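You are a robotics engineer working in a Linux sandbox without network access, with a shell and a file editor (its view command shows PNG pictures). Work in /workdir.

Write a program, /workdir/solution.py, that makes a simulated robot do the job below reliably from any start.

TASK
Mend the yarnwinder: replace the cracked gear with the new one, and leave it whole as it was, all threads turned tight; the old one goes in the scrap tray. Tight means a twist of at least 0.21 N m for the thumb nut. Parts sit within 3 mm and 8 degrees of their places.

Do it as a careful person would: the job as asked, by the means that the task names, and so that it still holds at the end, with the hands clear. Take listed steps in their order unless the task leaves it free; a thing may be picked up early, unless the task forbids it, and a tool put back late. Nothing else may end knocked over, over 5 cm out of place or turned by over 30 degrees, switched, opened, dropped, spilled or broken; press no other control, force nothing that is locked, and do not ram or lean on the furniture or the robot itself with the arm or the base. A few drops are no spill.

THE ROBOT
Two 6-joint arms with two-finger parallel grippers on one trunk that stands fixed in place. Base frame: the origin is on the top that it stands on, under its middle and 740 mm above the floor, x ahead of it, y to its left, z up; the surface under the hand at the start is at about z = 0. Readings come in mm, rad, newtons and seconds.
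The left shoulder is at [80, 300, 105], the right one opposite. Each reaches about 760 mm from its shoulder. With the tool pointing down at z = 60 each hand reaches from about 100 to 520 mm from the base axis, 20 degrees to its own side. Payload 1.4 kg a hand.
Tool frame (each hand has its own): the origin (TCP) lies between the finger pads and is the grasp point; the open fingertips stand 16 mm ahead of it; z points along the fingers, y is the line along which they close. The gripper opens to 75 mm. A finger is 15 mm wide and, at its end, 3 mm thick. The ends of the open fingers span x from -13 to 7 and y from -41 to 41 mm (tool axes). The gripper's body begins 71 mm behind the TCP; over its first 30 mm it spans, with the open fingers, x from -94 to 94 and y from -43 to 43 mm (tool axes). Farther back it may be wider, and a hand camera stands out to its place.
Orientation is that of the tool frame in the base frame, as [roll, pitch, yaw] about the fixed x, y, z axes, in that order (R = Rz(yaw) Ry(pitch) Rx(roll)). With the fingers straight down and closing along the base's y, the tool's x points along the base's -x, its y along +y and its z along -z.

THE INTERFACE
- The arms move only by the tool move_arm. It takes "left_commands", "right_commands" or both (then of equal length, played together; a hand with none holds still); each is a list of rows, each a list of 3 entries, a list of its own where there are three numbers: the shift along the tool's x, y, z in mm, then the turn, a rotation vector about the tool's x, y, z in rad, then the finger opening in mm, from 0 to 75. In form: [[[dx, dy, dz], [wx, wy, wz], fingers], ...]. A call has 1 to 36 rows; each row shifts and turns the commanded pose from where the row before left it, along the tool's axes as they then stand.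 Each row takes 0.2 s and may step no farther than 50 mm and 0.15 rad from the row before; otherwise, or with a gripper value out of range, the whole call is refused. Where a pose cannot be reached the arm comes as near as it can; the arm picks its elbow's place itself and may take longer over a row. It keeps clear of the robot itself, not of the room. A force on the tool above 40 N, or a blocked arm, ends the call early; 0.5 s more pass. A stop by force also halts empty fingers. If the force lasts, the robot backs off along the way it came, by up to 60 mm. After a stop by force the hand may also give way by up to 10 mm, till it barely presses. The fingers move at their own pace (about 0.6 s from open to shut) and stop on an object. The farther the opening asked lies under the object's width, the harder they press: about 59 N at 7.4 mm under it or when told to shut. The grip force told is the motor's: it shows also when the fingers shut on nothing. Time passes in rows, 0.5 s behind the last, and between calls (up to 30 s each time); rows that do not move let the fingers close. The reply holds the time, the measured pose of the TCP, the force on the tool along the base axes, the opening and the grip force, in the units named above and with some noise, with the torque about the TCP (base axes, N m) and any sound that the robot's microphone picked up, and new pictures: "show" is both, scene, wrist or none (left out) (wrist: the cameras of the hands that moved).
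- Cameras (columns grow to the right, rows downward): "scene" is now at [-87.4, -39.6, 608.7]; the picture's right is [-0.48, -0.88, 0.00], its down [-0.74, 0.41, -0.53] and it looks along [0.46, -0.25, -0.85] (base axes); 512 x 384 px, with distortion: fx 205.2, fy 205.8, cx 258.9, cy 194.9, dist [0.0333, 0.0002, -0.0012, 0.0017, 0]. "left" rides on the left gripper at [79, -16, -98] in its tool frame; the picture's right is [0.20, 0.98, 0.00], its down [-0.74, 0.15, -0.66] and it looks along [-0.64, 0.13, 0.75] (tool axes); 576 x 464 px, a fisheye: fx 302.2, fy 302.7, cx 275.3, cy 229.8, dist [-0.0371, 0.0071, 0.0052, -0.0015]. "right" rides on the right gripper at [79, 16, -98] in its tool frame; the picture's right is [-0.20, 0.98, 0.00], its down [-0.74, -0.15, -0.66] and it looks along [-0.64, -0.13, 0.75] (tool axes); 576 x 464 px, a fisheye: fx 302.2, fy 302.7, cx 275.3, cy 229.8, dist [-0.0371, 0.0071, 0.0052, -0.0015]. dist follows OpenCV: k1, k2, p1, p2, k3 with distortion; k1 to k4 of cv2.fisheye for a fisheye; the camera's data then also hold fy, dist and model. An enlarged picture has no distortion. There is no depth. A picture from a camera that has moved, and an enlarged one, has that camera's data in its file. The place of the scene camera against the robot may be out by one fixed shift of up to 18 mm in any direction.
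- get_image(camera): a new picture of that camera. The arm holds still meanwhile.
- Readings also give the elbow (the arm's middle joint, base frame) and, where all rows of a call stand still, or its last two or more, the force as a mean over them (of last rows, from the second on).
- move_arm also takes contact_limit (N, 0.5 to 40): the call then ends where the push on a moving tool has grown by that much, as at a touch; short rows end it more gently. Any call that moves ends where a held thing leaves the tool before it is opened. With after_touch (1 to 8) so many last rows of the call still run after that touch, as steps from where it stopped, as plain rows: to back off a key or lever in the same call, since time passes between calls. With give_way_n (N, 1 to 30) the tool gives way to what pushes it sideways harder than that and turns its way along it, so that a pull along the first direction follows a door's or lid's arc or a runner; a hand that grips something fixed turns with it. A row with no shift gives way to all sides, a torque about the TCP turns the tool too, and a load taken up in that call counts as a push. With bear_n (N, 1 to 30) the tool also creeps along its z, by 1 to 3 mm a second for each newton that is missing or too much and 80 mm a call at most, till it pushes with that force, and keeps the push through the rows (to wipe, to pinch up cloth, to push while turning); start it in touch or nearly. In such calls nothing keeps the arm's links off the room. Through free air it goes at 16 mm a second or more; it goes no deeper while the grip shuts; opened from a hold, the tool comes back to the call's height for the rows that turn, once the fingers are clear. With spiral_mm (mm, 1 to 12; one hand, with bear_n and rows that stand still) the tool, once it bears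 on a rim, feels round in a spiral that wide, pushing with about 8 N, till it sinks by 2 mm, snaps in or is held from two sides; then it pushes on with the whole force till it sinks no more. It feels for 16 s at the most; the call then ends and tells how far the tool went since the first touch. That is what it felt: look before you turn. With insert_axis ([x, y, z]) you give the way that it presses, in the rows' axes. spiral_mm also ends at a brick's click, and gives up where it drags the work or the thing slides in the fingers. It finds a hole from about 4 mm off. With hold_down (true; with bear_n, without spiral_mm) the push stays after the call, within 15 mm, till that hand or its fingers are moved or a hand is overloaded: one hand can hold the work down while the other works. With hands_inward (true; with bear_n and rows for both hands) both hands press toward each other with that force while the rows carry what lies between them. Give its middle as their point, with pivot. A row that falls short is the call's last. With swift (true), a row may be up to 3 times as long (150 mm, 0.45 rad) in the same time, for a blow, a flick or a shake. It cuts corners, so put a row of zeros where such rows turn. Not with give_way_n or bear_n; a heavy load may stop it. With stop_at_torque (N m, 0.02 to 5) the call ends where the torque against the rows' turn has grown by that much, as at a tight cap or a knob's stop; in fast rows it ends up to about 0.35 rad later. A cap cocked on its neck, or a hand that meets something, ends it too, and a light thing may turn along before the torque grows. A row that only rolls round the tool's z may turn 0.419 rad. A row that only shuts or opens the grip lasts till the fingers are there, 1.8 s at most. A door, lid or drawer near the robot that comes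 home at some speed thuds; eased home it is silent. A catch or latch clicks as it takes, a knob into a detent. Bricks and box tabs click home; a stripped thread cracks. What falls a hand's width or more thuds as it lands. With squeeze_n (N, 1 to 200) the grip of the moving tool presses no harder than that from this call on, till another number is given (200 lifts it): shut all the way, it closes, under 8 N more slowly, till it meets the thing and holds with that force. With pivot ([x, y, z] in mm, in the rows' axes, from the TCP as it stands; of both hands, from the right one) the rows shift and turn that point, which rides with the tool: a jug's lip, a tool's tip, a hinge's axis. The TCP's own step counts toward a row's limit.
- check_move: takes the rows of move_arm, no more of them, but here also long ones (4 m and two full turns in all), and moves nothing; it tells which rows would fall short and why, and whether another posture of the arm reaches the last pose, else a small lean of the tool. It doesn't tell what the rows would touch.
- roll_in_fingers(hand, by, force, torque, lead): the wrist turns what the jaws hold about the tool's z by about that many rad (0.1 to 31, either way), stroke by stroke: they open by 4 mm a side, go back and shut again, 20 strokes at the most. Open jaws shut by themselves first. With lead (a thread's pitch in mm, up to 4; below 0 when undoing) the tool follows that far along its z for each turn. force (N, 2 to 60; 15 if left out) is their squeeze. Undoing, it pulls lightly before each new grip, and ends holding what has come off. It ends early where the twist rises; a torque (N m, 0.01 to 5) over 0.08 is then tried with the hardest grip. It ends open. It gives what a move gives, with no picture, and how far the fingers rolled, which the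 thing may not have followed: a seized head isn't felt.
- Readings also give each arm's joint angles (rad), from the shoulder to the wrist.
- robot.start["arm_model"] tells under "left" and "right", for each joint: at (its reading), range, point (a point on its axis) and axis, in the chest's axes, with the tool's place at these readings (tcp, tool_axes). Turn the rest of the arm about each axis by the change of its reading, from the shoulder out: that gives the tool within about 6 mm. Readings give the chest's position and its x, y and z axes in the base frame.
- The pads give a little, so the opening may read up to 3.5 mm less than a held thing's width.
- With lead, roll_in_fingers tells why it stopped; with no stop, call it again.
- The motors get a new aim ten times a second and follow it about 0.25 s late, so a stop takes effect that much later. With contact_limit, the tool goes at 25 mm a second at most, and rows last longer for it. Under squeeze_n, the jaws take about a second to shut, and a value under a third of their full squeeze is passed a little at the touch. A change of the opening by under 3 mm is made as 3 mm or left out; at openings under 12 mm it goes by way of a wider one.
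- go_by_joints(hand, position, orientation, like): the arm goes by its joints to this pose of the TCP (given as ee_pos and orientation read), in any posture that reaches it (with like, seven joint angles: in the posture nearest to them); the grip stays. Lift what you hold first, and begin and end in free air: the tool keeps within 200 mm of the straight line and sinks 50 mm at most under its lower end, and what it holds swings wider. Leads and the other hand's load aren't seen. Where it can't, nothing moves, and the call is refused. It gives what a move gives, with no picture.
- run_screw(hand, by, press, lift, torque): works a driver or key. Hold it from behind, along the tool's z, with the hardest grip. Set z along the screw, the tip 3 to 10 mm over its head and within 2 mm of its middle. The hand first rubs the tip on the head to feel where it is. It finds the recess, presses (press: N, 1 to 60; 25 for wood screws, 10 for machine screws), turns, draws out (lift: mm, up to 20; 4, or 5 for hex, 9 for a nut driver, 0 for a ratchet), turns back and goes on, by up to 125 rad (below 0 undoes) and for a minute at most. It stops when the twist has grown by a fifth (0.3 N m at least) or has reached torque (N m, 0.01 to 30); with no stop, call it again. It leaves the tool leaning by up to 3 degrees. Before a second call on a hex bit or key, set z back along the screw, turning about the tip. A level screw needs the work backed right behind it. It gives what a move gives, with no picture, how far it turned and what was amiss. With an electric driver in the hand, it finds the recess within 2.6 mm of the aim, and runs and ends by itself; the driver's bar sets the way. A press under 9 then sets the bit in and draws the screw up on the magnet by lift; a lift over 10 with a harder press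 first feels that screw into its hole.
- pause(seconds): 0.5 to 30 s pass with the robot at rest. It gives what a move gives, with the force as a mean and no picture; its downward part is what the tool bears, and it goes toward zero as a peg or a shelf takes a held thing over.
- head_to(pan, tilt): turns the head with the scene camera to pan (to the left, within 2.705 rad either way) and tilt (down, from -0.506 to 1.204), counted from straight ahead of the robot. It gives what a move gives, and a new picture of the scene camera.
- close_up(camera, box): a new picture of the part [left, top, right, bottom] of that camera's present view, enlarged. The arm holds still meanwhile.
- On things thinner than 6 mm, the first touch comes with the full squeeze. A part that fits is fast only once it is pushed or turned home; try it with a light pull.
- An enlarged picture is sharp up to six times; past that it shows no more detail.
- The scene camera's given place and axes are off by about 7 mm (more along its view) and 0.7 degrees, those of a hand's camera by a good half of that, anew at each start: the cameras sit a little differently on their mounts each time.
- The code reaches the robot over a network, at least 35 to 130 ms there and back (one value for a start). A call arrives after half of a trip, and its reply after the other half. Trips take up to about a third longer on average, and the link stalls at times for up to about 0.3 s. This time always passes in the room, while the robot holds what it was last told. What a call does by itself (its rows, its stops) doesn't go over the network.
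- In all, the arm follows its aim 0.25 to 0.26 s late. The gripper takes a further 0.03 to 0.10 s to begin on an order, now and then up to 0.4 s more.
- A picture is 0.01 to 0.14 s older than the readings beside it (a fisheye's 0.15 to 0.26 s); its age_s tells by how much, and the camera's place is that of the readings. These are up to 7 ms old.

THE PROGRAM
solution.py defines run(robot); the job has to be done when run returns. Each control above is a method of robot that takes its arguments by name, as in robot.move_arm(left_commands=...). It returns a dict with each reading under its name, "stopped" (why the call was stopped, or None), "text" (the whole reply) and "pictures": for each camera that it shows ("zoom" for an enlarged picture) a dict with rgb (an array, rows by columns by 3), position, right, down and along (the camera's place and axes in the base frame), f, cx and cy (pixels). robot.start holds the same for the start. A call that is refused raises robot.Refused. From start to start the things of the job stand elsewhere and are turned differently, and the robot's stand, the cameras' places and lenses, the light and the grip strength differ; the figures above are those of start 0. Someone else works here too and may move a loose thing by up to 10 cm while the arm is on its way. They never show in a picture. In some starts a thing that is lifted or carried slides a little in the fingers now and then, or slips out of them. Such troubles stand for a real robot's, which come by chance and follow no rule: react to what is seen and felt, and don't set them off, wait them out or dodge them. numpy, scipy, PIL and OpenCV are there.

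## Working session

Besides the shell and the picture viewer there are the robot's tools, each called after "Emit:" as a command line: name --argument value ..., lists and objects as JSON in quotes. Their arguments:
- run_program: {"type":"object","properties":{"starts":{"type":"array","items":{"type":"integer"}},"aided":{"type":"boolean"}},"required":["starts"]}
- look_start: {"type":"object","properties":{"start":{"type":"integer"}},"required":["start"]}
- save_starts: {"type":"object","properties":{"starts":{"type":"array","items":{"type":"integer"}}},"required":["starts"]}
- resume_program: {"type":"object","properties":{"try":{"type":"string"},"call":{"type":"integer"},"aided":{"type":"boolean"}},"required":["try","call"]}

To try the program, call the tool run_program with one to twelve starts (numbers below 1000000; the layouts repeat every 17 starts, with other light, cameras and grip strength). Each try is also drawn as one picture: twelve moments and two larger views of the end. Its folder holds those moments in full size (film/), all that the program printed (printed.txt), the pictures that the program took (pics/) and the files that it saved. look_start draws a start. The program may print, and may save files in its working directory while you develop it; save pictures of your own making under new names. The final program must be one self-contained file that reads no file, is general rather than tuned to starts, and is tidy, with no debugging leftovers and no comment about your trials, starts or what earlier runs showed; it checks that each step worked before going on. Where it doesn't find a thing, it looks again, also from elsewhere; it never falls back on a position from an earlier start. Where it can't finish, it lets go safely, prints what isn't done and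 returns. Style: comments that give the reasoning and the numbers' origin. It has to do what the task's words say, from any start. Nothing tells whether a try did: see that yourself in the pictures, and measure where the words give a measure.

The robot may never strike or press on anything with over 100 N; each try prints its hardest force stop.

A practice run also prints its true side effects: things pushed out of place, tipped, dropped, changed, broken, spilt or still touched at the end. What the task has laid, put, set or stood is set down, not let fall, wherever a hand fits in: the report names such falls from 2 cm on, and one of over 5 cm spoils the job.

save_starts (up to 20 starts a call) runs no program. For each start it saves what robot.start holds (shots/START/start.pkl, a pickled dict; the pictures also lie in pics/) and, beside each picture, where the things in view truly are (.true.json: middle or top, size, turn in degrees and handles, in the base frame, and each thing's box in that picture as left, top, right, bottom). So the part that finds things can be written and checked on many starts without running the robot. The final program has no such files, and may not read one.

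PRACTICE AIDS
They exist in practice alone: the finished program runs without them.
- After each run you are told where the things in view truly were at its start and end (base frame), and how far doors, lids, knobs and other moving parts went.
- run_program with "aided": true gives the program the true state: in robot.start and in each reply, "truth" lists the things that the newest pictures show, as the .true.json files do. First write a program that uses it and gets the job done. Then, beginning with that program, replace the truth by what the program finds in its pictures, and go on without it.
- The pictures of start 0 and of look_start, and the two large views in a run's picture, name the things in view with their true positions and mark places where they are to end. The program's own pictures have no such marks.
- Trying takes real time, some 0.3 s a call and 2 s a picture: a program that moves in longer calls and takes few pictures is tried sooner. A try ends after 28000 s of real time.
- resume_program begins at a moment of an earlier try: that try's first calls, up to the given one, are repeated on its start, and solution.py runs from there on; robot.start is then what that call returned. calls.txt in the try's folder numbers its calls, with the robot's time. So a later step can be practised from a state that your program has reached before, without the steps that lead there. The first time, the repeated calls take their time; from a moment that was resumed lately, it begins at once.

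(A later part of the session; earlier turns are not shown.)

```bash
cd /workdir && cat src/h_move.py
```

```text
# ---------------------------------------------------------------- carrying parts

class Mover(Bench):
    """Plans grasps and places, and carries parts from one place to another."""

    def rate(self, arm, opening, tools, rise, things):
        """How good each tool pose is for taking or leaving a part and rising from there; below 0 is no use."""
        rating = np.full(len(tools), -1.0)
        swing = np.abs(wrap(hand_yaw(tools) - arm.bearing(tools[0, :3, 3])))
        i = np.flatnonzero(swing < 115 * DEG)
        if len(i):
            error = arm.drift.error(arm.chain.solve(tools[swing.argmin()])[0][0], np.inf)
            joints = arm.chain.solve(nudged_all(np.r_[tools[i], raised(tools[i], rise)], -error))[1].reshape(2, -1).min(0)
            i, joints = i[joints > 0.04], joints[joints > 0.04]
        if len(i):
            points = hand_skin(opening)
            # The fingertips are placed more exactly than the rest of the hand, and may come nearer.
            room = np.minimum.reduce([clearance(tools[i], points[points[:, 2] < 0], things) - 2,
                                      clearance(tools[i], points[points[:, 2] >= 0], things) + 5, lowest(tools[i], BODY) - 5])
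            lean = np.arccos(np.clip(-tools[i, 2, 2], -1, 1))
            value = 15 + np.minimum(room, 16) + 60 * np.minimum(joints, 0.2) - 3 * swing[i] - 8 * np.abs(lean - 10 * DEG)
            tries = np.array([sum(Arm.length(tool, T) < 45 for T in arm.tried) for tool in tools[i]])
            rating[i] = np.where((room > 3) & (lowest(tools[i], points) > -2) & (tries < 3), value * 0.4 ** tries, -1)
        return rating

    def best_place(self, arm, part, grasp, places, things):
        """The rating of the best of some poses to leave the part in, and that pose."""
        rating = self.rate(arm, part.wide, places @ grasp, part.rise(places[0]), things)
        return rating.max(), places[rating.argmax()]

    def best_grasp(self, arm, part, start, places, things):
        """The rating of the best grasp for bringing the part from start into one of some poses, and that grasp."""
        grasps = part.grasps()
        first = self.rate(arm, part.wide, start @ grasps, part.rise(start), things)
        best, tried = (-1.0, None), []
        for k in np.argsort(-first):
            if first[k] <= max(0, best[0] + 0.5):
                break
            # Where the part may end turned any way, only the lean tells the grasps apart.
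            if len(places) == 1 or round(grasps[k][2, 2], 3) not in tried:
                value = min(first[k], self.best_place(arm, part, grasps[k], places, things)[0])
                tried.append(round(grasps[k][2, 2], 3))
                best = max(best, (value, grasps[k]), key=lambda pair: pair[0])
        return best

    def best_arm(self, part, start, places):
        """The arm and the grasp for such a move, or None; the arm that is at work already is preferred."""
        plans = [(*self.best_grasp(arm, part, start, places, self.things(part)), arm) for arm in self.arms]
        plans = [(value - 2 * arm.parked, arm, grasp) for value, grasp, arm in plans if value > 0]
        return max(plans, key=lambda plan: plan[0])[1:] if plans else None

    def spots(self, arm, part, things, shun=()):
        """Free places on the table that the arm may reach, the handiest first, with their cost. A hand's length
        is left free round the things to shun."""
        grid = np.array([(x, y, 0) for x in range(80, 440, 12) for y in range(-600, 601, 12)], float)
        grid = self.on_table(grid, 90)
        for thing in shun:
            grid = grid[np.hypot(*(grid - thing.pose[:3, 3])[:, :2].T) > 160]
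        reach = np.linalg.norm((grid - arm.chain.point[0])[:, :2], axis=1)
        turns = np.zeros(1) if part.round else np.arange(-90, 91, 22.5) * DEG
        places = standing(grid[(reach > 160) & (reach < 480)], turns + yaw_of(part.seat))
        room = clearance(places, part.shape.footprint, things, 40.0)
        # Behind the winder, things are hard to see and to reach.
        behind = np.maximum(0, carry(inv(self.base.pose), places[:, :3, 3])[:, 0])
        cost = (np.linalg.norm((places - part.seat)[:, :2, 3], axis=1) + 2 * (behind + self.cramp(places[:, :3, 3])) - 4 * room
                + 40 * np.repeat(np.abs(turns), len(places) // len(turns))) / 40
        chosen = []
        for k in np.argsort(cost):
            if room[k] > 18 and all(Arm.length(places[k], T) > 28 for T in chosen):
                chosen.append(places[k])
                yield cost[k], part.alike(places[k])

    def cramp(self, points):
        """How far points lie within some 220 mm of an arm's foot, where the hands have little choice of poses."""
        return sum(np.maximum(0, 220 - np.hypot(*(points - arm.chain.point[0])[:, :2].T)) for arm in self.arms)

    def taken(self, part, *but):
        """All that stands about, and the parts that have a place kept for them as if they stood there."""
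        return self.things(part, *but) + [Thing(p.name, p.shape, p.spot) for p in self.parts.values()
                                          if p is not part and p.spot is not None and p.seated]

    def plan_aside(self, part, onward=None, gone=(), shun=()):
        """The arm, the grasp and the place on the table for a part; from there a hand can take it onward."""
        best, things = (-np.inf,), self.taken(part, *gone)
        for arm in self.arms:
            most = self.best_grasp(arm, part, part.pose, part.pose[None], things)[0]
            for count, (cost, places) in enumerate(self.spots(arm, part, things, shun) if most > 0 else ()):
                cost += 2 * arm.parked
                if most - cost < best[0] + 4 or count > 60:
                    break
                value, grasp = self.best_grasp(arm, part, part.pose, places, things)
                if value > 0 and value - cost > best[0] and (onward is None or self.best_arm(part, places[0], onward)):
                    best = value - cost, arm, grasp, places
        if len(best) == 1:
            raise Trouble("no hand can take the %s to a free place" % part.name)
        return best[1:]

    # ------------------------------------------------------------ moving through the air

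    def travel(self, arm, goal, parking=False):
        """The arms only keep clear of each other by stopping, so the other one is parked first."""
        if not self.other(arm).parked and not parking:
            self.park(self.other(arm))
        points = hand_skin(arm.held.width if arm.held else arm.opening)
        if arm.held:
            points = np.vstack([points, carry(arm.hold, arm.held.shape.skin)])
        for count in (90, 400, 900):
            if way := route(arm, goal, self.things(), points, count):
                arm.parked = parking
                if arm.held:
                    arm.held.trail += [T @ arm.hold for T in way[:-1]]
                return self.steer(arm, way)
        arm.tried.append(goal)
        raise Blocked("there is no clear way for the %s hand" % arm.side)

    def steer(self, arm, poses, pace=30.0, **options):
        arrived = arm.go(poses, pace, **options)
        self.check_hold(arm)
        if not arrived:
            arm.parked = False
            arm.tried.append(poses[-1])
            raise Trouble("the %s arm did not get there: %s" % (arm.side, arm.reply["stopped"] or "out of reach"))

    def park(self, arm):
        out = 50 * DEG * np.sign(arm.chain.point[0][1])
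        point = arm.chain.point[0] * (1, 1, 0) + (220 * np.cos(out), 220 * np.sin(out), 140)
        self.travel(arm, hand_pose(point, out, 10 * DEG), parking=True)

    def watch(self, arm, point, side=0.0):
        """Brings the hand's camera where it sees a point clear of the fingers, from so far round to one side."""
        choices = [(d, turn, lean) for d in (230, 280, 340, 420) for turn in np.arange(-100, 101, 20) * DEG for lean in LEANS]
        cost, points = [abs(distance - 280) / 60 + abs(turn) + lean for distance, turn, lean in choices], hand_skin(75)
        # The fingers fill the picture from its middle down; the point is put 14 degrees above that, or else farther out.
        for aim in ((0, -0.25), (0, -0.45), (0.45, -0.35), (-0.45, -0.35), (0, -0.65)):
            tools = np.array([hand_pose((0, 0, 0), arm.bearing(point) + side + turn, lean) for _, turn, lean in choices])
            for T, (distance, _, _) in zip(tools, choices):
                T[:3, 3] += point - carry(T @ arm.mount, distance * unit(np.array([*aim, 1])))
            good = (lowest(tools, points) > 105) & (clearance(tools, points, self.things()) >= AMPLE)
            for k in np.argsort(cost):
                if good[k] and arm.chain.solve(arm.reading_for(tools[k]))[1][0] > 0.1:
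                    arm.opening = arm.opening if arm.held else 75
                    self.travel(arm, tools[k])
                    return True
        return False

    def watcher(self, point, side=0.0):
        """Has the nearer hand watch the point, else the other; gives that arm, or None."""
        arms = sorted(self.arms, key=lambda arm: np.linalg.norm(point - arm.chain.point[0]) + 60 * arm.parked)
        return next((arm for arm in arms if self.watch(arm, point, side)), None)

    def inspect(self, thing, doubt, side=0.0):
        """Whether a hand's camera, brought there for the purpose, shows the thing."""
        arm = self.watcher(carry(thing.pose, thing.shape.corners).mean(0), side)
        return bool(arm) and self.look(arm, thing, doubt, close=True)

    def eyes(self, near):
        """Looks over the table, with a closer one wherever the thing that is sought seemed to be."""
        for eye in self.rounds(near):
            yield eye
            if eye.glimpse is not None and (arm := self.watcher(eye.glimpse)):
                yield self.hand_eye(arm)

    def rounds(self, near):
        """Ever more laborious looks, beginning near a point."""
        yield self.head_eye()
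        for arm in sorted(self.arms, key=lambda arm: np.linalg.norm(near - arm.tool[:3, 3])):
            yield self.hand_eye(arm)
        for arm in self.arms:
            if not arm.parked and not arm.held:
                self.park(arm)
                yield self.head_eye()
                yield self.hand_eye(arm)
        for pan, tilt in HEAD_TURNS + HEAD_TURNS[:1]:
            self.robot.head_to(pan=pan, tilt=tilt)
            yield self.head_eye()
        points = self.on_table(carry(self.base.pose, [(x, y, 0) for x in (-110, 130) for y in range(-550, 551, 220)]))
        for point in sorted(points, key=lambda point: np.linalg.norm(point - near)):
            if arm := self.watcher(point):
                yield self.hand_eye(arm)

    def hunt(self, thing):
        if not any(self.spot_thing(eye, thing) for eye in self.eyes(thing.pose[:3, 3])):
            raise Trouble("the %s is nowhere to be seen" % thing.name)
        thing.lost = False

    def check_table(self, arm):
        """Before the hand goes down to the table: someone may have moved a thing while it was on its way."""
        if self.review(self.head_eye()) or self.review(self.hand_eye(arm)):
            raise Trouble("something has been moved")

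    # ------------------------------------------------------------ taking and leaving

    def reach_for(self, arm, part, grasp):
        """Brings the open fingers round the part, going by what the hand's camera shows."""
        arm.opening = 75
        before = part.pose
        # A part that lies tilted may overhang its handle, so the hand comes in along its fingers.
        tilted = tilt_of(before) > 20 * DEG
        way = -(before @ grasp)[:3, 2] if tilted else UP
        distance = 35 if tilted else max(part.rise(before), part.shape.height - part.low + 8)
        self.travel(arm, pose(distance * way) @ before @ grasp)
        arm.tried.append(before @ grasp)
        turn = 0 if part.round else 3
        doubt = (spread(0.5, (0.3, 0.3, turn)) if part.seated else
                 spread((5, 5, 2), (0.7, 0.7, turn)) if part in self.loose() else spread(4.5, (4, 4, turn)))

        def goal(doubt, close):
            # A part on its axle is where the winder is, even if it does not show well.
            if not any(self.look(arm, part, doubt, close) or part.over_seat(before) for close in (close, True)):
                raise Lost(part, "is not where it was")
            # Finding a gear's teeth elsewhere is no reason to turn the hand.
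            return part.pose @ upright(yaw=part.round * yaw_of(inv(part.pose) @ before)) @ grasp

        tool = goal(doubt, False)
        arm.opening = part.wide
        self.steer(arm, [pose((20 if tilted else 14) * way) @ tool], 15)
        tool = goal(doubt / 4, True)
        self.steer(arm, [tool], 8)
        arm.settle(tool, 1.0, 3)

    def close_on(self, arm, part):
        arm.grip(0, squeeze_n=part.squeeze)
        arm.held, arm.hold = part, inv(arm.tool) @ part.pose
        if part.by_rim:
            square = np.arcsin(np.cross(arm.hold[:3, 2], [0, np.sign(arm.hold[1, 2]), 0]))
            arm.hold = pose((0, 0, 8), square) @ pose((0, 0, -8)) @ arm.hold
        # The fingers centre it.
        arm.hold[1, 3] -= carry(arm.hold, (0 if part.round else part.handle[0], 0, part.handle[1]))[1]
        if not part.fills(arm.width):
            arm.held = None
            raise Lost(part, "is not between the fingers")

    def lift(self, arm):
        part = arm.held
        part.seated = False
        arm.shift([0, 0, part.rise(arm.tool @ arm.hold) + 2], 6)
        self.look_at_held(arm)

    def pick(self, arm, part, grasp):
        self.reach_for(arm, part, grasp)
        self.close_on(arm, part)
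        self.lift(arm)

    def fetch(self, part, places):
        """Gives the arm that then holds the part and can bring it into one of these poses. Where no arm reaches
        both ends, the part changes hands by way of the table."""
        plan = self.best_arm(part, part.pose, places)
        if not plan:
            arm, grasp, halfway = self.plan_aside(part, onward=places)
            self.pick(arm, part, grasp)
            self.set_down(arm, halfway)
            plan = self.best_arm(part, part.pose, places)
        if not plan:
            raise Trouble("no hand can bring the %s to its place" % part.name)
        self.pick(plan[0], part, plan[1])
        return plan[0]

    def bring(self, arm, places, height):
        """Carries the held part to a height over the best of some poses, and gives that pose."""
        value, place = self.best_place(arm, arm.held, inv(arm.hold), places, self.things())
        if value < 0:
            raise Trouble("the %s cannot be brought to its place as it is held" % arm.held.name)
        self.travel(arm, raised(place @ inv(arm.hold), height))
        return place

    def put_down(self, arm, place, floor=0.0):
        """Lowers the held part till it touches, and sees that it stands."""
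        part = arm.held
        height = 7 if self.look_at_held(arm, close=False) else 35
        self.steer(arm, [raised(place @ inv(arm.hold), height)], 10)
        arm.shift([0, 0, -height - 11], 2, rest=0, contact_limit=5)
        self.check_hold(arm)
        self.let_go(arm)
        part.pose = level(part.pose, floor)
        if tilt_of(place) > 15 * DEG:
            raise Lost(part, "could not be stood up in one go")
        if not self.look(arm, part, spread((2, 2, 1.5), (0.5, 0.5, 0 if part.round else 3))):
            raise Lost(part, "did not stay where it was set")
        part.pose = level(part.pose, floor)

    def set_down(self, arm, places):
        place = self.bring(arm, places, 40)
        self.check_table(arm)
        self.put_down(arm, place)

    def free_places(self, arm):
        """Sets of poses to leave the held part in, the best first. If it lies so askew in the fingers that the hand
        cannot stand it up, it is left as nearly upright as may be, to tip onto its foot."""
        part, grasp = arm.held, inv(arm.hold)
        spots = [spot for _, spot in zip(range(40), self.spots(arm, part, self.taken(part)))]
        # The turn that would bring the fingers to point straight down.
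        upending = np.cross(grasp[:3, 2], -UP)
        for tilt in np.arange(0, np.arccos(-grasp[2, 2]) + 1e-6, 9 * DEG):
            rest = pose(turn=tilt * unit(upending))
            rest = raised(rest, -carry(rest, part.shape.corners)[:, 2].min())
            rated = [(self.best_place(arm, part, grasp, places @ rest, self.taken(part))[0], cost, places @ rest)
                     for cost, places in spots]
            yield from (places for value, cost, places in sorted(rated, key=lambda r: r[1] - r[0]) if value > 0)

    def set_aside(self, arm):
        """Sets the held part on the best free place that there is a way to."""
        part = arm.held
        for _, places in zip(range(4), self.free_places(arm)):
            try:
                return self.set_down(arm, places)
            except Blocked:
                pass
        raise Trouble("there is no place to set the %s down" % part.name)

    def pick_up_fallen(self, part):
        """Takes a part that lies askew as nearly from its top as a hand can, and stands it on the table."""
        plans = []
        for grasps in part.handles():
            grasps = grasps[(part.pose @ grasps)[:, 2, 2] < -np.cos(55 * DEG)]
            for arm in self.arms if len(grasps) else ():
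                rating = self.rate(arm, part.wide, part.pose @ grasps, part.rise(part.pose), self.things(part))
                askew = np.maximum(np.arccos(-grasps[:, 2, 2] * (not part.by_rim)), 20 * DEG)
                value = np.minimum(rating, 25) + rating / 100 - 25 * askew + 3 * (part.handle == part.usual)
                plans += [(value[k], arm, part.handle, grasps[k]) for k in np.flatnonzero(rating > 0)]
        if not plans:
            return self.drag(part)
        _, arm, part.handle, grasp = max(plans, key=lambda plan: plan[0])
        self.pick(arm, part, grasp)
        self.set_aside(arm)

    def drag(self, part):
        """Presses the shut fingertips on a part that no hand can take, and draws it toward the open table."""
        things = self.things(part)
        steps = np.array([carry(upright(yaw=yaw), (40, 0, 0)) for yaw in YAWS])
        now, soon, then = (clearance(standing(share * steps) @ part.pose, part.shape.skin, things, 60.0) for share in (0, 0.3, 1))
        tops = top_view([(part.shape, part.pose)])[0]
        top = tops[np.linalg.norm(tops - tops.mean(0), axis=1).argmin()]
        tools = np.array([hand_pose(top, yaw, lean) for yaw in YAWS for lean in np.r_[-LEANS, LEANS[1:3]]])
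        for step in steps[np.argsort(self.cramp(steps + part.pose[:3, 3]) - then - 10 * np.minimum(soon - now, 4))[:12]]:
            rating = np.array([np.minimum(*(self.rate(arm, 0, T @ tools, 35, things) for T in (np.eye(4), pose(step))))
                               for arm in self.arms])
            if rating.max() > 0:
                break
        else:
            self.make_room(part)
            raise Trouble("no hand could reach the %s where it lay" % part.name)
        arm, tool = self.arms[rating.max(1).argmax()], tools[rating.max(0).argmax()]
        self.travel(arm, raised(tool, 35))
        before = part.pose
        self.look(arm, part, spread(3, 2))
        arm.grip(0, squeeze_n=10)
        self.steer(arm, [raised(part.pose @ inv(before) @ tool, 6)], 10)
        arm.shift([0, 0, -18], 2, rest=0, contact_limit=5)
        # The soft arm lags by about 2 mm for each newton of drag, so the press is kept light.
        arm.bear(4, [arm.offset(share * step) for share in eased(10)], rest=4)
        self.rise(arm, 40)
        part.pose = pose(step) @ part.pose
        raise Lost(part, "had to be drawn into the open")

    def make_room(self, part):
        """Takes the nearest loose part that can be taken from beside this one."""
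        apart = {p: np.hypot(*(p.pose - part.pose)[:2, 3]) for p in self.parts.values() if p is not part and p in self.loose()}
        for other in sorted(apart, key=apart.get):
            if apart[other] < 140 and self.best_arm(other, other.pose, other.pose[None]):
                arm, grasp, places = self.plan_aside(other, shun=[part])
                self.pick(arm, other, grasp)
                return self.set_down(arm, places)

    def let_go(self, arm):
        part, arm.held = arm.held, None
        part.pose = arm.tool @ arm.hold
        arm.grip(part.wide)
        part.handle = part.usual
        if tilt_of(part.pose) > 15 * DEG:
            # It may have tipped onto a finger.
            arm.go([arm.tool @ pose((0, 0, -25))], 5)
        self.rise(arm, min(40, part.shape.height - part.low + 15))
        arm.opening = 75

    @staticmethod
    def rise(arm, height):
        """Raises the hand by a height, or as far as its wrist lets it."""
        steps = np.arange(5, height + 5, 5)
        joints = arm.chain.solve([raised(arm.read, step) for step in np.r_[0, steps]])[1]
        steps = steps[joints[1:] > min(0.01, joints[0])]
        if len(steps):
            arm.go([raised(arm.tool, steps[-1])], 10)
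```

```bash
cd /workdir && cat src/i_mend.py
```

```text
# ---------------------------------------------------------------- the repair

PITCH = 1.25  # of the studs' thread
THREAD = 7.5  # how far a nut rises before it is free
UNSURE = 3.5  # the cameras may tell a part's height wrong by some 2.5 mm, so only more than this counts
# With this lean the wrist is right over the fingertips, so turning about them leaves the big joints still.
NUT_LEAN = 12 * DEG
# The wrist's friction adds about 0.1 N m to the reading, so the first of these is twice the 0.21 N m that counts as
# tight. Where the fingers slip on the nut before that, the next ones will do; the last still leaves 0.26 N m.
TIGHT = (0.53, 0.47, 0.42, 0.37)
# Steps in degrees that try a hexagon's 60 degrees every 15 and then in between, and end where they began.
HEXAGON_TWISTS = [15, -30, 45, -8, -15, -15, -15, 23]
# Where else the bar is tried, across and along it. A stud's bevel finds its hole from 1.8 mm off.
BAR_SHIFTS = [(-2.5, 0), (2.5, 0), (0, -2.5), (0, 2.5), (0, 0)]
# A part that has fallen on its head takes five goes to be found and stood up again.
ATTEMPTS = 12


class Mender(Mover):
    """Takes the winder apart and puts it together again."""

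    def survey(self):
        """Finds all things, and sets the hands' cameras right. What an earlier go has found is kept."""
        if not self.parts:
            self.find_winder()
        self.find_leaflet()
        for arm in self.arms[::-1]:
            self.park(arm)
        for pan, tilt in HEAD_TURNS:
            if not self.find_leaflet():
                self.robot.head_to(pan=pan, tilt=tilt)
        middle = carry(self.base.pose, 40 * UP)
        for arm in self.arms[::-1]:
            self.calibrate(arm)
            if not any(self.watch(arm, middle, side) and self.calibrate(arm) and self.look(arm) for side in (0, 0.4, -0.4)):
                raise Trouble("the %s camera does not show the winder" % arm.side)
        old = self.parts["cracked gear"]
        new, tray = Part("new gear", NEW_GEAR, old.seat, old.width, old.low, old.entry), Thing("scrap tray", TRAY, self.base.pose)
        new.seated = False
        if new.name not in self.parts:
            self.hunt(new)
            self.parts[new.name] = new
        self.hunt(tray)
        self.tray = tray
        # The bar needs the largest place, so that is kept free from the start.
        bar = self.parts["bridge bar"]
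        bar.spot = self.plan_aside(bar, gone=self.seated(CONE, CAP, CRANK, NUT))[2][0]

    def take_off(self, part):
        if part in self.loose():
            return
        if part.shape is NUT and part.over_seat(part.pose):
            arm = self.unscrew(part)
            self.lift(arm)
            return self.set_aside(arm)
        arm, grasp, places = self.plan_aside(part)
        self.pick(arm, part, grasp)
        self.set_down(arm, places)

    def scrap(self, part):
        places = part.alike(raised(self.tray.pose, TRAY_FLOOR))
        arm = self.fetch(part, places)
        place = self.bring(arm, places, 40)
        if not self.look(arm, self.tray, spread((8, 8, 3), (1, 1, 4))):
            raise Lost(self.tray, "is not where it was")
        self.tray.pose = level(self.tray.pose)
        self.put_down(arm, upright(*self.tray.pose[:2, 3], TRAY_FLOOR, yaw_of(place)), TRAY_FLOOR)
        part.scrapped = True

    def put_on(self, part):
        if part.shape is not NUT:
            self.fit_on(part, 0.0)
        else:
            if not part.over_seat(part.pose) or (part.pose - part.seat)[2, 3] > THREAD + 2:
                self.fit_on(part, THREAD)
            self.screw_on(part)
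        part.seated = True

    def fit_on(self, part, rests):
        """Brings a part from wherever it is onto its axle or studs, down to `rests` above its seat."""
        arm = self.fetch(part, part.alike(part.seat))
        for _ in range(3):
            self.aim(arm, part)
            if self.lower(arm, part, rests):
                break
            self.lift(arm)
        else:
            raise Lost(part, "does not go down to its seat")
        if part.shape is CRANK:
            self.turn_home(arm, part)
        self.let_go(arm)
        part.pose = upright(*part.seat[:2, 3], part.seat[2, 3] + rests, yaw_of(part.pose))
        if not self.look(arm, part, spread((0.6, 0.6, 3), (1, 1, 0 if part.round else 2)), close=True) or not self.sits(part, rests):
            raise Lost(part, "does not sit on its seat")
        part.pose = level(part.pose, part.seat[2, 3] + rests)

    @staticmethod
    def sits(part, rests=0.0):
        """The task allows 3 mm and 8 degrees. A part that has caught on something stands 8 mm too high or more;
        the crank hangs by 5 degrees on its hexagon till the cap holds it down."""
        off = inv(raised(part.seat, rests)) @ part.pose
        return np.hypot(*off[:2, 3]) < 2.5 and abs(off[2, 3]) < UNSURE and tilt_of(off) < 7 * DEG

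    # ------------------------------------------------------------ fitting parts

    def aim(self, arm, part):
        """Brings the held part right over its axle or studs."""
        height = part.entry - part.seat[2, 3]
        over = raised(self.bring(arm, part.alike(part.seat), height + 10), height)
        if part.shape is BAR:
            self.look_past(arm, raised(over, 12))
        for height in (6, 3):
            planned = arm.tool @ arm.hold
            self.need_held(arm)
            over = over @ upright(yaw=part.round * yaw_of(inv(planned) @ part.pose))
            if Arm.length(over, part.pose) > 25:
                self.travel(arm, raised(over, 10) @ inv(arm.hold))
            arm.settle(raised(over, height) @ inv(arm.hold))

    def look_past(self, arm, over):
        """The bar hides the winder from the hand's camera, so it is held to one side for a look. That is taken on the
        way back, so that the joints' play lies the same way round as it will over the studs."""
        for side in np.array([(-75, 0, 0), (-58, 0, 0), (-75, 50, 0), (75, 100, 0)]):
            tool = over @ pose(side) @ inv(arm.hold)
            if self.rate(arm, arm.held.wide, tool[None], 0, self.things())[0] > 0 and clearance(
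                    (tool @ arm.hold)[None], BAR.skin, self.things())[0] > 10:
                self.travel(arm, tool)
                self.travel(arm, over @ pose(0.8 * side) @ inv(arm.hold))
                self.look(arm)
                return self.travel(arm, over @ inv(arm.hold))

    @staticmethod
    def about_axis(arm, shift, twist):
        """The command that shifts the held part and turns it about its own upright axis."""
        axis = (arm.read @ arm.hold)[:3, 3]
        return upright(*(axis + shift), twist) @ pose(-axis) @ arm.command

    def wiggle(self, arm, radius, twist):
        """Commands that circle twice round the present one and twist the held part to and fro."""
        angles = np.arange(1, 17) * FULL_TURN / 8
        sizes = np.minimum(1, np.minimum(angles, angles[-1] - angles) / 2)
        return [self.about_axis(arm, size * radius * np.array([np.cos(a), np.sin(a), 0]), size * twist * np.sin(a / 2))
                for a, size in zip(angles, sizes)]

    def lower(self, arm, part, rests):
        """Lowers the held part, and tells whether it is down to `rests` above its seat. Where it stands on a rim, on
        teeth or on a hexagon, it is wiggled, and if that does not help, eased off and turned or shifted a little."""

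        def left():
            self.check_hold(arm)
            return (arm.tool @ arm.hold - part.seat)[2, 3] - rests

        # No rim is less than 8 mm above a seat. The cap's press fit takes its last 2 mm or so.
        near, aimed = 6 if part.shape is CAP else 3, arm.tool
        changes = {BAR: BAR_SHIFTS, CRANK: HEXAGON_TWISTS, CONE: HEXAGON_TWISTS}.get(part.shape, [9, -18, 9])
        for attempt, change in enumerate(changes):
            before = np.inf
            while near < left() < before - 2:
                before = left()
                arm.shift([0, 0, -before - 3], 4, rest=0, contact_limit=5)
                if left() > near:
                    radius, twist = (3, 1) if part.shape is BAR else (2 + attempt / 4, 12)
                    arm.bear(4, self.wiggle(arm, radius, twist * DEG))
            if left() <= near:
                self.press_home(arm, part)
                return True
            if part.shape is BAR:
                arm.shift([0, 0, (aimed - arm.tool)[2, 3]], 6)
                arm.settle(pose(part.seat[:3, :2] @ change) @ aimed)
            else:
                arm.shift([0, 0, 4], rest=0)
                arm.glide([self.about_axis(arm, 0, change * DEG)], rest=0)
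        return False

    @staticmethod
    def press_home(arm, part):
        """The cap is a push fit: it snaps home under 25 N at the most. The other parts only have to touch down."""
        for force in (27, 30) if part.shape is CAP else (5,):
            arm.bear(force, rest=12 if part.shape is CAP else 4)
            if "snap" in arm.reply["text"]:
                break
        # The arm gives by 1 mm or more for 3 N, and would spring forward on letting go.
        for _ in range(4):
            if arm.force[2] > 6:
                arm.shift([0, 0, (arm.force[2] - 3) / 3], 4)

    def turn_home(self, arm, crank):
        """Turns the held crank, and the gears with it, till it points as it did."""
        for _ in range(3):
            self.need_held(arm)
            off = yaw_of(inv(crank.pose) @ crank.seat)
            if abs(off) < 2 * DEG:
                return
            arm.glide([self.about_axis(arm, 0, off * share) for share in (0.5, 1)], rest=1)

    # ------------------------------------------------------------ the nuts

    def plan_strokes(self, nut):
        """The arm that can swing its hand farthest round the nut, and the ends of that swing."""
        best = (0,)
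        for arm in self.arms:
            yaws = arm.bearing(nut.seat[:3, 3]) + np.arange(-105, 106, 5) * DEG
            tools = np.array([self.at_nut(nut, yaw, 0) for yaw in yaws])
            rating = self.rate(arm, nut.wide, tools, nut.rise(nut.seat), self.things(nut))
            for run in np.split(np.arange(len(yaws)), np.flatnonzero(rating < 22)):
                run = run[rating[run] >= 22]
                if len(run) > 8 and rating[run].sum() * (1 - 0.1 * arm.parked) > best[0]:
                    best = rating[run].sum() * (1 - 0.1 * arm.parked), arm, yaws[run[0]], yaws[run[-1]]
        if len(best) == 1:
            raise Trouble("no hand can turn the %s" % nut.name)
        return best[1:]

    @staticmethod
    def at_nut(nut, yaw, height):
        return upright(*nut.seat[:2, 3], nut.seat[2, 3] + height) @ nut.grasp(yaw, NUT_LEAN)

    def swing(self, arm, nut, start, end, height, lead=0.0, pace=0.3):
        """Commands that turn the hand round the stud from one yaw to another, following the thread."""
        return [arm.reading_for(self.at_nut(nut, yaw, np.clip(height + lead * (yaw - start) / FULL_TURN, 0, THREAD)))
                for yaw in start + (end - start) * eased(abs(end - start) / pace)]

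    def straddle(self, arm, nut, first, last, height):
        """Learns the hand's true place over the whole swing, then lowers the open fingers round the nut."""
        arm.opening = nut.wide
        self.travel(arm, self.at_nut(nut, last, 26))
        self.look(arm)
        for a, b in ((last, (first + last) / 2), ((first + last) / 2, first)):
            self.steer(arm, [self.at_nut(nut, yaw, 26) for yaw in np.linspace(a, b, 3)[1:]])
            self.look(arm)
        self.steer(arm, [self.at_nut(nut, first, height + 12)], 8)
        self.look(arm)
        self.steer(arm, [self.at_nut(nut, first, height)], 6)

    @staticmethod
    def stroke(arm, commands, **options):
        if not arm.send(commands, rest=1, swift=True, **options):
            raise Trouble("the %s arm was stopped at a nut: %s" % (arm.side, arm.reply["stopped"]))

    def nut_height(self, arm, nut, height):
        """Measures how far the nut stands over its seat, where that is thought to be `height`."""
        nut.pose = raised(nut.seat, height)
        if not self.look(arm, nut, spread((0.5, 0.5, 2), (0.5, 0.5, 0)), close=True):
            raise Lost(nut, "is not on its stud")
        return (nut.pose - nut.seat)[2, 3]

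    def unscrew(self, nut):
        """Undoes a nut, and ends holding it on top of its thread."""
        arm, first, last = self.plan_strokes(nut)
        risen = np.clip((nut.pose - nut.seat)[2, 3], 0, THREAD)
        self.straddle(arm, nut, first, last, risen)
        nut.seated = False
        while risen < 2 * THREAD:
            # 7 mm under its width, the fingers squeeze their hardest.
            self.stroke(arm, [nut.width - 7] + self.swing(arm, nut, first, last, risen, PITCH), squeeze_n=200)
            risen += PITCH * (last - first) / FULL_TURN
            nut.pose = raised(nut.seat, min(risen, THREAD))
            if risen > THREAD:
                # A nut that is still on its thread holds the soft arm back.
                hold, before = inv(arm.tool) @ nut.pose, arm.tool[2, 3]
                arm.shift([0, 0, 7], 4)
                if arm.tool[2, 3] - before > 4:
                    arm.held, arm.hold = nut, hold
                    return arm
                arm.shift([0, 0, -7], 4, rest=0)
            self.stroke(arm, [nut.wide] + self.swing(arm, nut, last, first, risen))
        raise Trouble("the %s does not come off" % nut.name)

    def screw_on(self, nut):
        """Runs a nut down that stands on its stud, and tightens it."""
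        arm, last, first = self.plan_strokes(nut)
        height, step = (nut.pose - nut.seat)[2, 3], PITCH * (first - last) / FULL_TURN
        self.straddle(arm, nut, first, last, height)
        torques = list(TIGHT)
        for count in range(int(3 * THREAD / step)):
            if height - step > UNSURE:
                # The hand leads the nut by 1.5 mm, which presses it into the thread with about 4 N.
                self.stroke(arm, [nut.width - 7] + self.swing(arm, nut, first, last, height - 1.5, PITCH), squeeze_n=200)
            else:
                arm.grip(nut.width - 7, squeeze_n=200)
                if not arm.send(self.swing(arm, nut, first, last, height - 1, PITCH, 0.11), stop_at_torque=0.22):
                    if self.tighten(arm, torques[0]):
                        break
                    torques = torques[1:] or torques
            height = max(0, height - step)
            self.stroke(arm, [nut.wide] + self.swing(arm, nut, hand_yaw(arm.tool), first, height))
            if count % 4 == 3:
                height = np.clip(self.nut_height(arm, nut, height), 0, THREAD)
        else:
            raise Trouble("the %s does not get tight" % nut.name)
        arm.grip(nut.wide)
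        self.steer(arm, [self.at_nut(nut, hand_yaw(arm.tool), 26)], 10)
        if self.nut_height(arm, nut, 0) > UNSURE:
            self.unscrew(nut)
            raise Trouble("the %s jammed on its thread, and was undone again" % nut.name)
        nut.pose = nut.seat

    @staticmethod
    def tighten(arm, torque):
        """Twists on in small steps till the torque shows at rest; the wrist gives 1 degree for 0.12 N m."""
        for twist in [5] + [2] * 12:
            arm.shift([0, 0, 0, 0, 0, -twist * DEG], rest=3)
            if arm.moment[2] > torque:
                return True
        return False

    # ------------------------------------------------------------ the whole job

    def free_hands(self):
        """Sets down what is held, and raises the open hands."""
        for arm in self.arms:
            if arm.held:
                self.lift(arm)
                self.set_aside(arm)
            if not arm.parked:
                arm.grip(min(75, max(arm.opening, arm.width + 12)))
                self.rise(arm, min(60, 135 - arm.tool[2, 3]))

    def recover(self):
        """Gets back to empty hands, with each part standing on the table or on its axle, in a known place."""
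        self.free_hands()
        if self.tray and self.tray.lost:
            self.hunt(self.tray)
        for part in self.parts.values():
            if part.lost:
                self.find_again(part)
        for part in self.parts.values():
            placed = part.seated or part.scrapped or part.over_seat(part.pose)
            if not (placed or part in self.loose() and self.best_arm(part, part.pose, part.pose[None])):
                self.pick_up_fallen(part)

    def find_again(self, part):
        """Looks for a lost part on its axle, then lying anyhow near where it was, then all over the table."""
        part.seated, part.handle, was = False, part.usual, part.pose
        if np.linalg.norm((was - part.seat)[:2, 3]) < 25 and (arm := self.watcher(part.seat[:3, 3])):
            for height in np.arange(part.seat[2, 3], part.entry + 6, 8):
                part.pose = upright(*part.seat[:2, 3], height, yaw_of(was))
                if self.look(arm, part, spread((1, 1, 3), (2, 2, 0 if part.round else 10)), close=True):
                    part.lost = False
                    return
        for side in (0, 0.8, -0.8):
            part.pose = level(was)
            if arm := self.watcher(carry(part.pose, 20 * UP), side):
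                if self.spot_thing(self.hand_eye(arm), part, 70 + 60 * abs(side), flat=False) and self.confirm(part, side):
                    return
        for eye in self.eyes(was[:3, 3]):
            part.pose = level(was)
            flat = self.spot_thing(eye, part)
            if flat and part.shape not in STUBBY:
                part.lost = False
                return
            if (flat or self.spot_thing(eye, part, flat=False)) and self.confirm(part, 0):
                return
        part.pose = level(was)
        raise Trouble("the %s is nowhere to be seen" % part.name)

    def confirm(self, part, side):
        """One view leaves open how far off a part is and which way it lies, so it has to show from two of three sides."""
        rivals = [(0.0, 0, T, spread(6, 5)) for T in part.lookalikes()]
        for turn in (0, 0.6, -0.6):
            if arm := self.watcher(carry(part.pose, part.shape.corners).mean(0), side + turn):
                pictures = self.pictures(arm, part)
                self.sight(arm, pictures)
                for k, (score, views, part.pose, doubt) in enumerate(rivals):
                    if quality := self.locate(arm, pictures, part, doubt):
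                        quality -= 0.3 * part.wrong_end(pictures[1], self.view(arm, [part])[0][1])
                        rivals[k] = score + quality, views + 1, part.pose, part.doubt + spread(1.5, 1)
                _, views, part.pose, _ = max(rivals, key=lambda rival: rival[0])
                part.lost = views < 2
        part.pose = part.at_rest(part.pose)
        return not part.lost

    def persist(self, step, *parts):
        """Does a step, and if that goes wrong, tidies up and tries again."""
        for attempt in range(ATTEMPTS):
            if attempt % 6 == 0:
                for arm in self.arms:
                    arm.tried.clear()
            try:
                if attempt and self.parts:
                    self.recover()
                if self.tray:
                    self.review(self.head_eye())
                return step(*parts)
            except (Trouble, self.robot.Refused) as trouble:
                print("Setback: %s." % trouble)
        raise Trouble("a step has failed %d times" % ATTEMPTS)

    def point_crank(self, crank):
        """Fitting the cone may have turned the gears on."""
        if not crank.seated:
            self.put_on(crank)
        if not self.inspect(crank, spread(0.5, (0.5, 0.5, 10))):
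            raise Trouble("the crank does not show on its seat")
        if abs(yaw_of(inv(crank.seat) @ crank.pose)) > 3 * DEG:
            plan = self.best_arm(crank, crank.pose, crank.seat[None])
            if not plan:
                raise Trouble("no hand can turn the crank")
            self.reach_for(plan[0], crank, plan[1])
            self.close_on(plan[0], crank)
            self.turn_home(plan[0], crank)
            self.let_go(plan[0])

    def steps(self):
        """The leaflet's steps backward as far as the big gear, then forward again."""
        *others, old, new = self.parts.values()
        return ([("take off the " + p.name, self.take_off, p) for p in others] + [("scrap the cracked gear", self.scrap, old)]
                + [("put on the " + p.name, self.put_on, p) for p in [new] + others[::-1]]
                + [("turn the crank to where it pointed", self.point_crank, self.parts["crank"])])

    def leave(self):
        """Ends with both hands empty and out of the way, as far as that can be done."""
        for arm in self.arms:
            with suppress(Trouble, self.robot.Refused):
                if arm.held:
                    self.set_aside(arm)
            with suppress(Trouble, self.robot.Refused):
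                if arm.held:
                    # Wherever it is, the part is lowered till it touches before it is let go.
                    arm.shift([0, 0, -(arm.tool @ arm.hold)[2, 3] - 10], 4, contact_limit=5)
                    self.let_go(arm)
        with suppress(Trouble, self.robot.Refused):
            self.free_hands()
            for arm in self.arms:
                if not arm.parked:
                    self.park(arm)


def run(robot):
    job, to_do = Mender(robot), []
    try:
        job.persist(job.survey)
        to_do = job.steps()
        while to_do:
            job.persist(*to_do[0][1:])
            del to_do[0]
        print("The yarnwinder is mended.")
    except Trouble as trouble:
        print("Giving up, as %s. Not done: %s." % (trouble, "; ".join(step[0] for step in to_do) or "everything"))
    finally:
        job.leave()
```

```bash
cd /workdir && sed -n 125,195p src/f_find.py
```

```text
            seen = (px[..., 0] == u) & (px[..., 1] == v) & (P[..., 2] > 0)
            values.append(image[v, u] * (seen & (self.depth[u // 4, v // 4] > np.linalg.norm(P, axis=2) - 15)))
        return np.concatenate(values)

    def colour_match(self, group, poses):
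        """For each pose of the group: how far its colours show there, and not round it."""
        points, material, ring = top_view(group)
        kinds, counts = np.unique(material, return_counts=True)
        maps = [self.likeness(kind) for kind in kinds]
        inside = [self.sample(image, poses, points[material == kind]).mean(1) for kind, image in zip(kinds, maps)]
        # The thing hides its ring at table height on the far side, and at its own height on the near side.
        outside = np.minimum(*(self.sample(maps[counts.argmax()], poses, ring + z * UP) for z in (0, np.median(points[:, 2]))))
        return np.sqrt(counts) @ inside / np.sqrt(counts).sum() - 0.6 * outside.mean(1)

    def tinged(self, shape, points):
        """The 250 places on the table over which most of the shape's main colour shows, and least of it all round."""
        image, poses = self.likeness(shape.material[0]), standing(points)
        cloud = np.array(list(np.ndindex(3, 3, 3))) * 10 + (-10, -10, 5)
        ring = np.array([carry(upright(yaw=yaw), (np.ptp(shape.corners, axis=0).max() + 10, 0, 10)) for yaw in YAWS[::4]])
        return points[np.argsort(0.6 * self.sample(image, poses, ring).mean(1) - self.sample(image, poses, cloud).mean(1))[:250]]

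    def shows_in_place(self, thing):
        """Whether some of the thing's place is in view, and shows its colours."""
        group, poses = [(thing.shape, np.eye(4))], thing.pose[None]
        share = self.sample(np.ones(self.tone.shape[:2]), poses, top_view(group)[0]).mean()
        return share > 0.15 and self.colour_match(group, poses)[0] > 0.3 * share

    def fit(self, group, T, doubt, hiding=()):
        """Fits the group near pose T. Gives the share of its outline that was found, and its pose."""
        group, hiding = ([(shape, T @ U) for shape, U in things] for things in (group, hiding))
        corners = np.vstack([carry(U, shape.corners) for shape, U in self.in_view(group)])
        pictures = [self.picture, snap(self.robot, self.name, self.picture.box_round(corners, 15, 45, 180))]
        fit = Fit(pictures, self.in_view(group), self.known + self.in_view(hiding), inv(self.camera) @ T, doubt)
        fit.search().refine()
        # The thing has to lie in the picture, with more than half of its outline in plain view.
        bare = Fit(pictures[:1], fit.group, [], fit.about, doubt)
        shown, whole = (sum(line.weight.sum() for line, _ in f.outlines(self.picture, 200)) for f in (fit, bare))
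        plain = fit.length > 15 and shown > 0.55 * whole and self.picture.shows(corners).mean() > 0.85
        T = T @ pose(fit.step[:3], fit.step[3:])
        if self.glimpse is None and fit.quality > 0.6 and fit.length > 15 and not plain:
            self.glimpse = T[:3, 3]
        return fit.quality * plain, T

    def find_winder(self, group, hiding):
        """The green cone tells where it stands; the plate and the crank tell which way."""
        cone = next(T for shape, T in group if shape is CONE)
        poses = standing(TABLE + cone[2, 3] * UP)
        places = poses[peaks(poses, self.colour_match([(CONE, np.eye(4))], poses), 3, 60)]
        poses = standing(places[:, :3, 3], np.arange(0, 360, 4) * DEG) @ inv(cone)
        for T in poses[peaks(poses, self.colour_match(group, poses), 3, 60)]:
            quality, T = self.fit(group, T, spread(14, (1, 1, 4)), hiding)
            if quality > 0.65:
                return T

    def find_leaflet(self):
        """The sheet is as pale as the table, so it is told by its print, which is darkest in blue light."""
        blue = cv2.GaussianBlur(np.log(self.picture.rgb[..., 2] + DARK), (0, 0), 0.7)
        ink = cv2.GaussianBlur(np.minimum(1, 2 * cv2.morphologyEx(blue, cv2.MORPH_BLACKHAT, np.ones((15, 15)))), (0, 0), 1.2)
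        marks = np.array([list(row) for row in PRINT])
        dark, bare = (carry(LEAN, [(0, 202.5 - 15 * j, 292.5 - 15 * i) for i, j in np.argwhere(marks == m)]) for m in "#.")

        def best(poses, thinning, count):
            score = self.sample(ink, poses, dark[::thinning]).mean(1) - self.sample(ink, poses, bare[::2 * thinning - 1]).mean(1)
            return [(score[k], poses[k]) for k in peaks(poses, score, count)]

        coarse = standing(thinned(TABLE[TABLE[:, 0] > 150], 14), np.arange(-60, 61, 6) * DEG)
        fine = standing([(x, y, 0) for x in range(-18, 19, 3) for y in range(-18, 19, 3)], np.arange(-8, 9) * DEG)
        score, T = max((best(T @ fine, 1, 1)[0] for _, T in best(coarse, 3, 4)), key=lambda pair: pair[0])
        return T @ LEAN if score > 0.33 else None

    def find(self, shape, guesses, hiding, flat):
```

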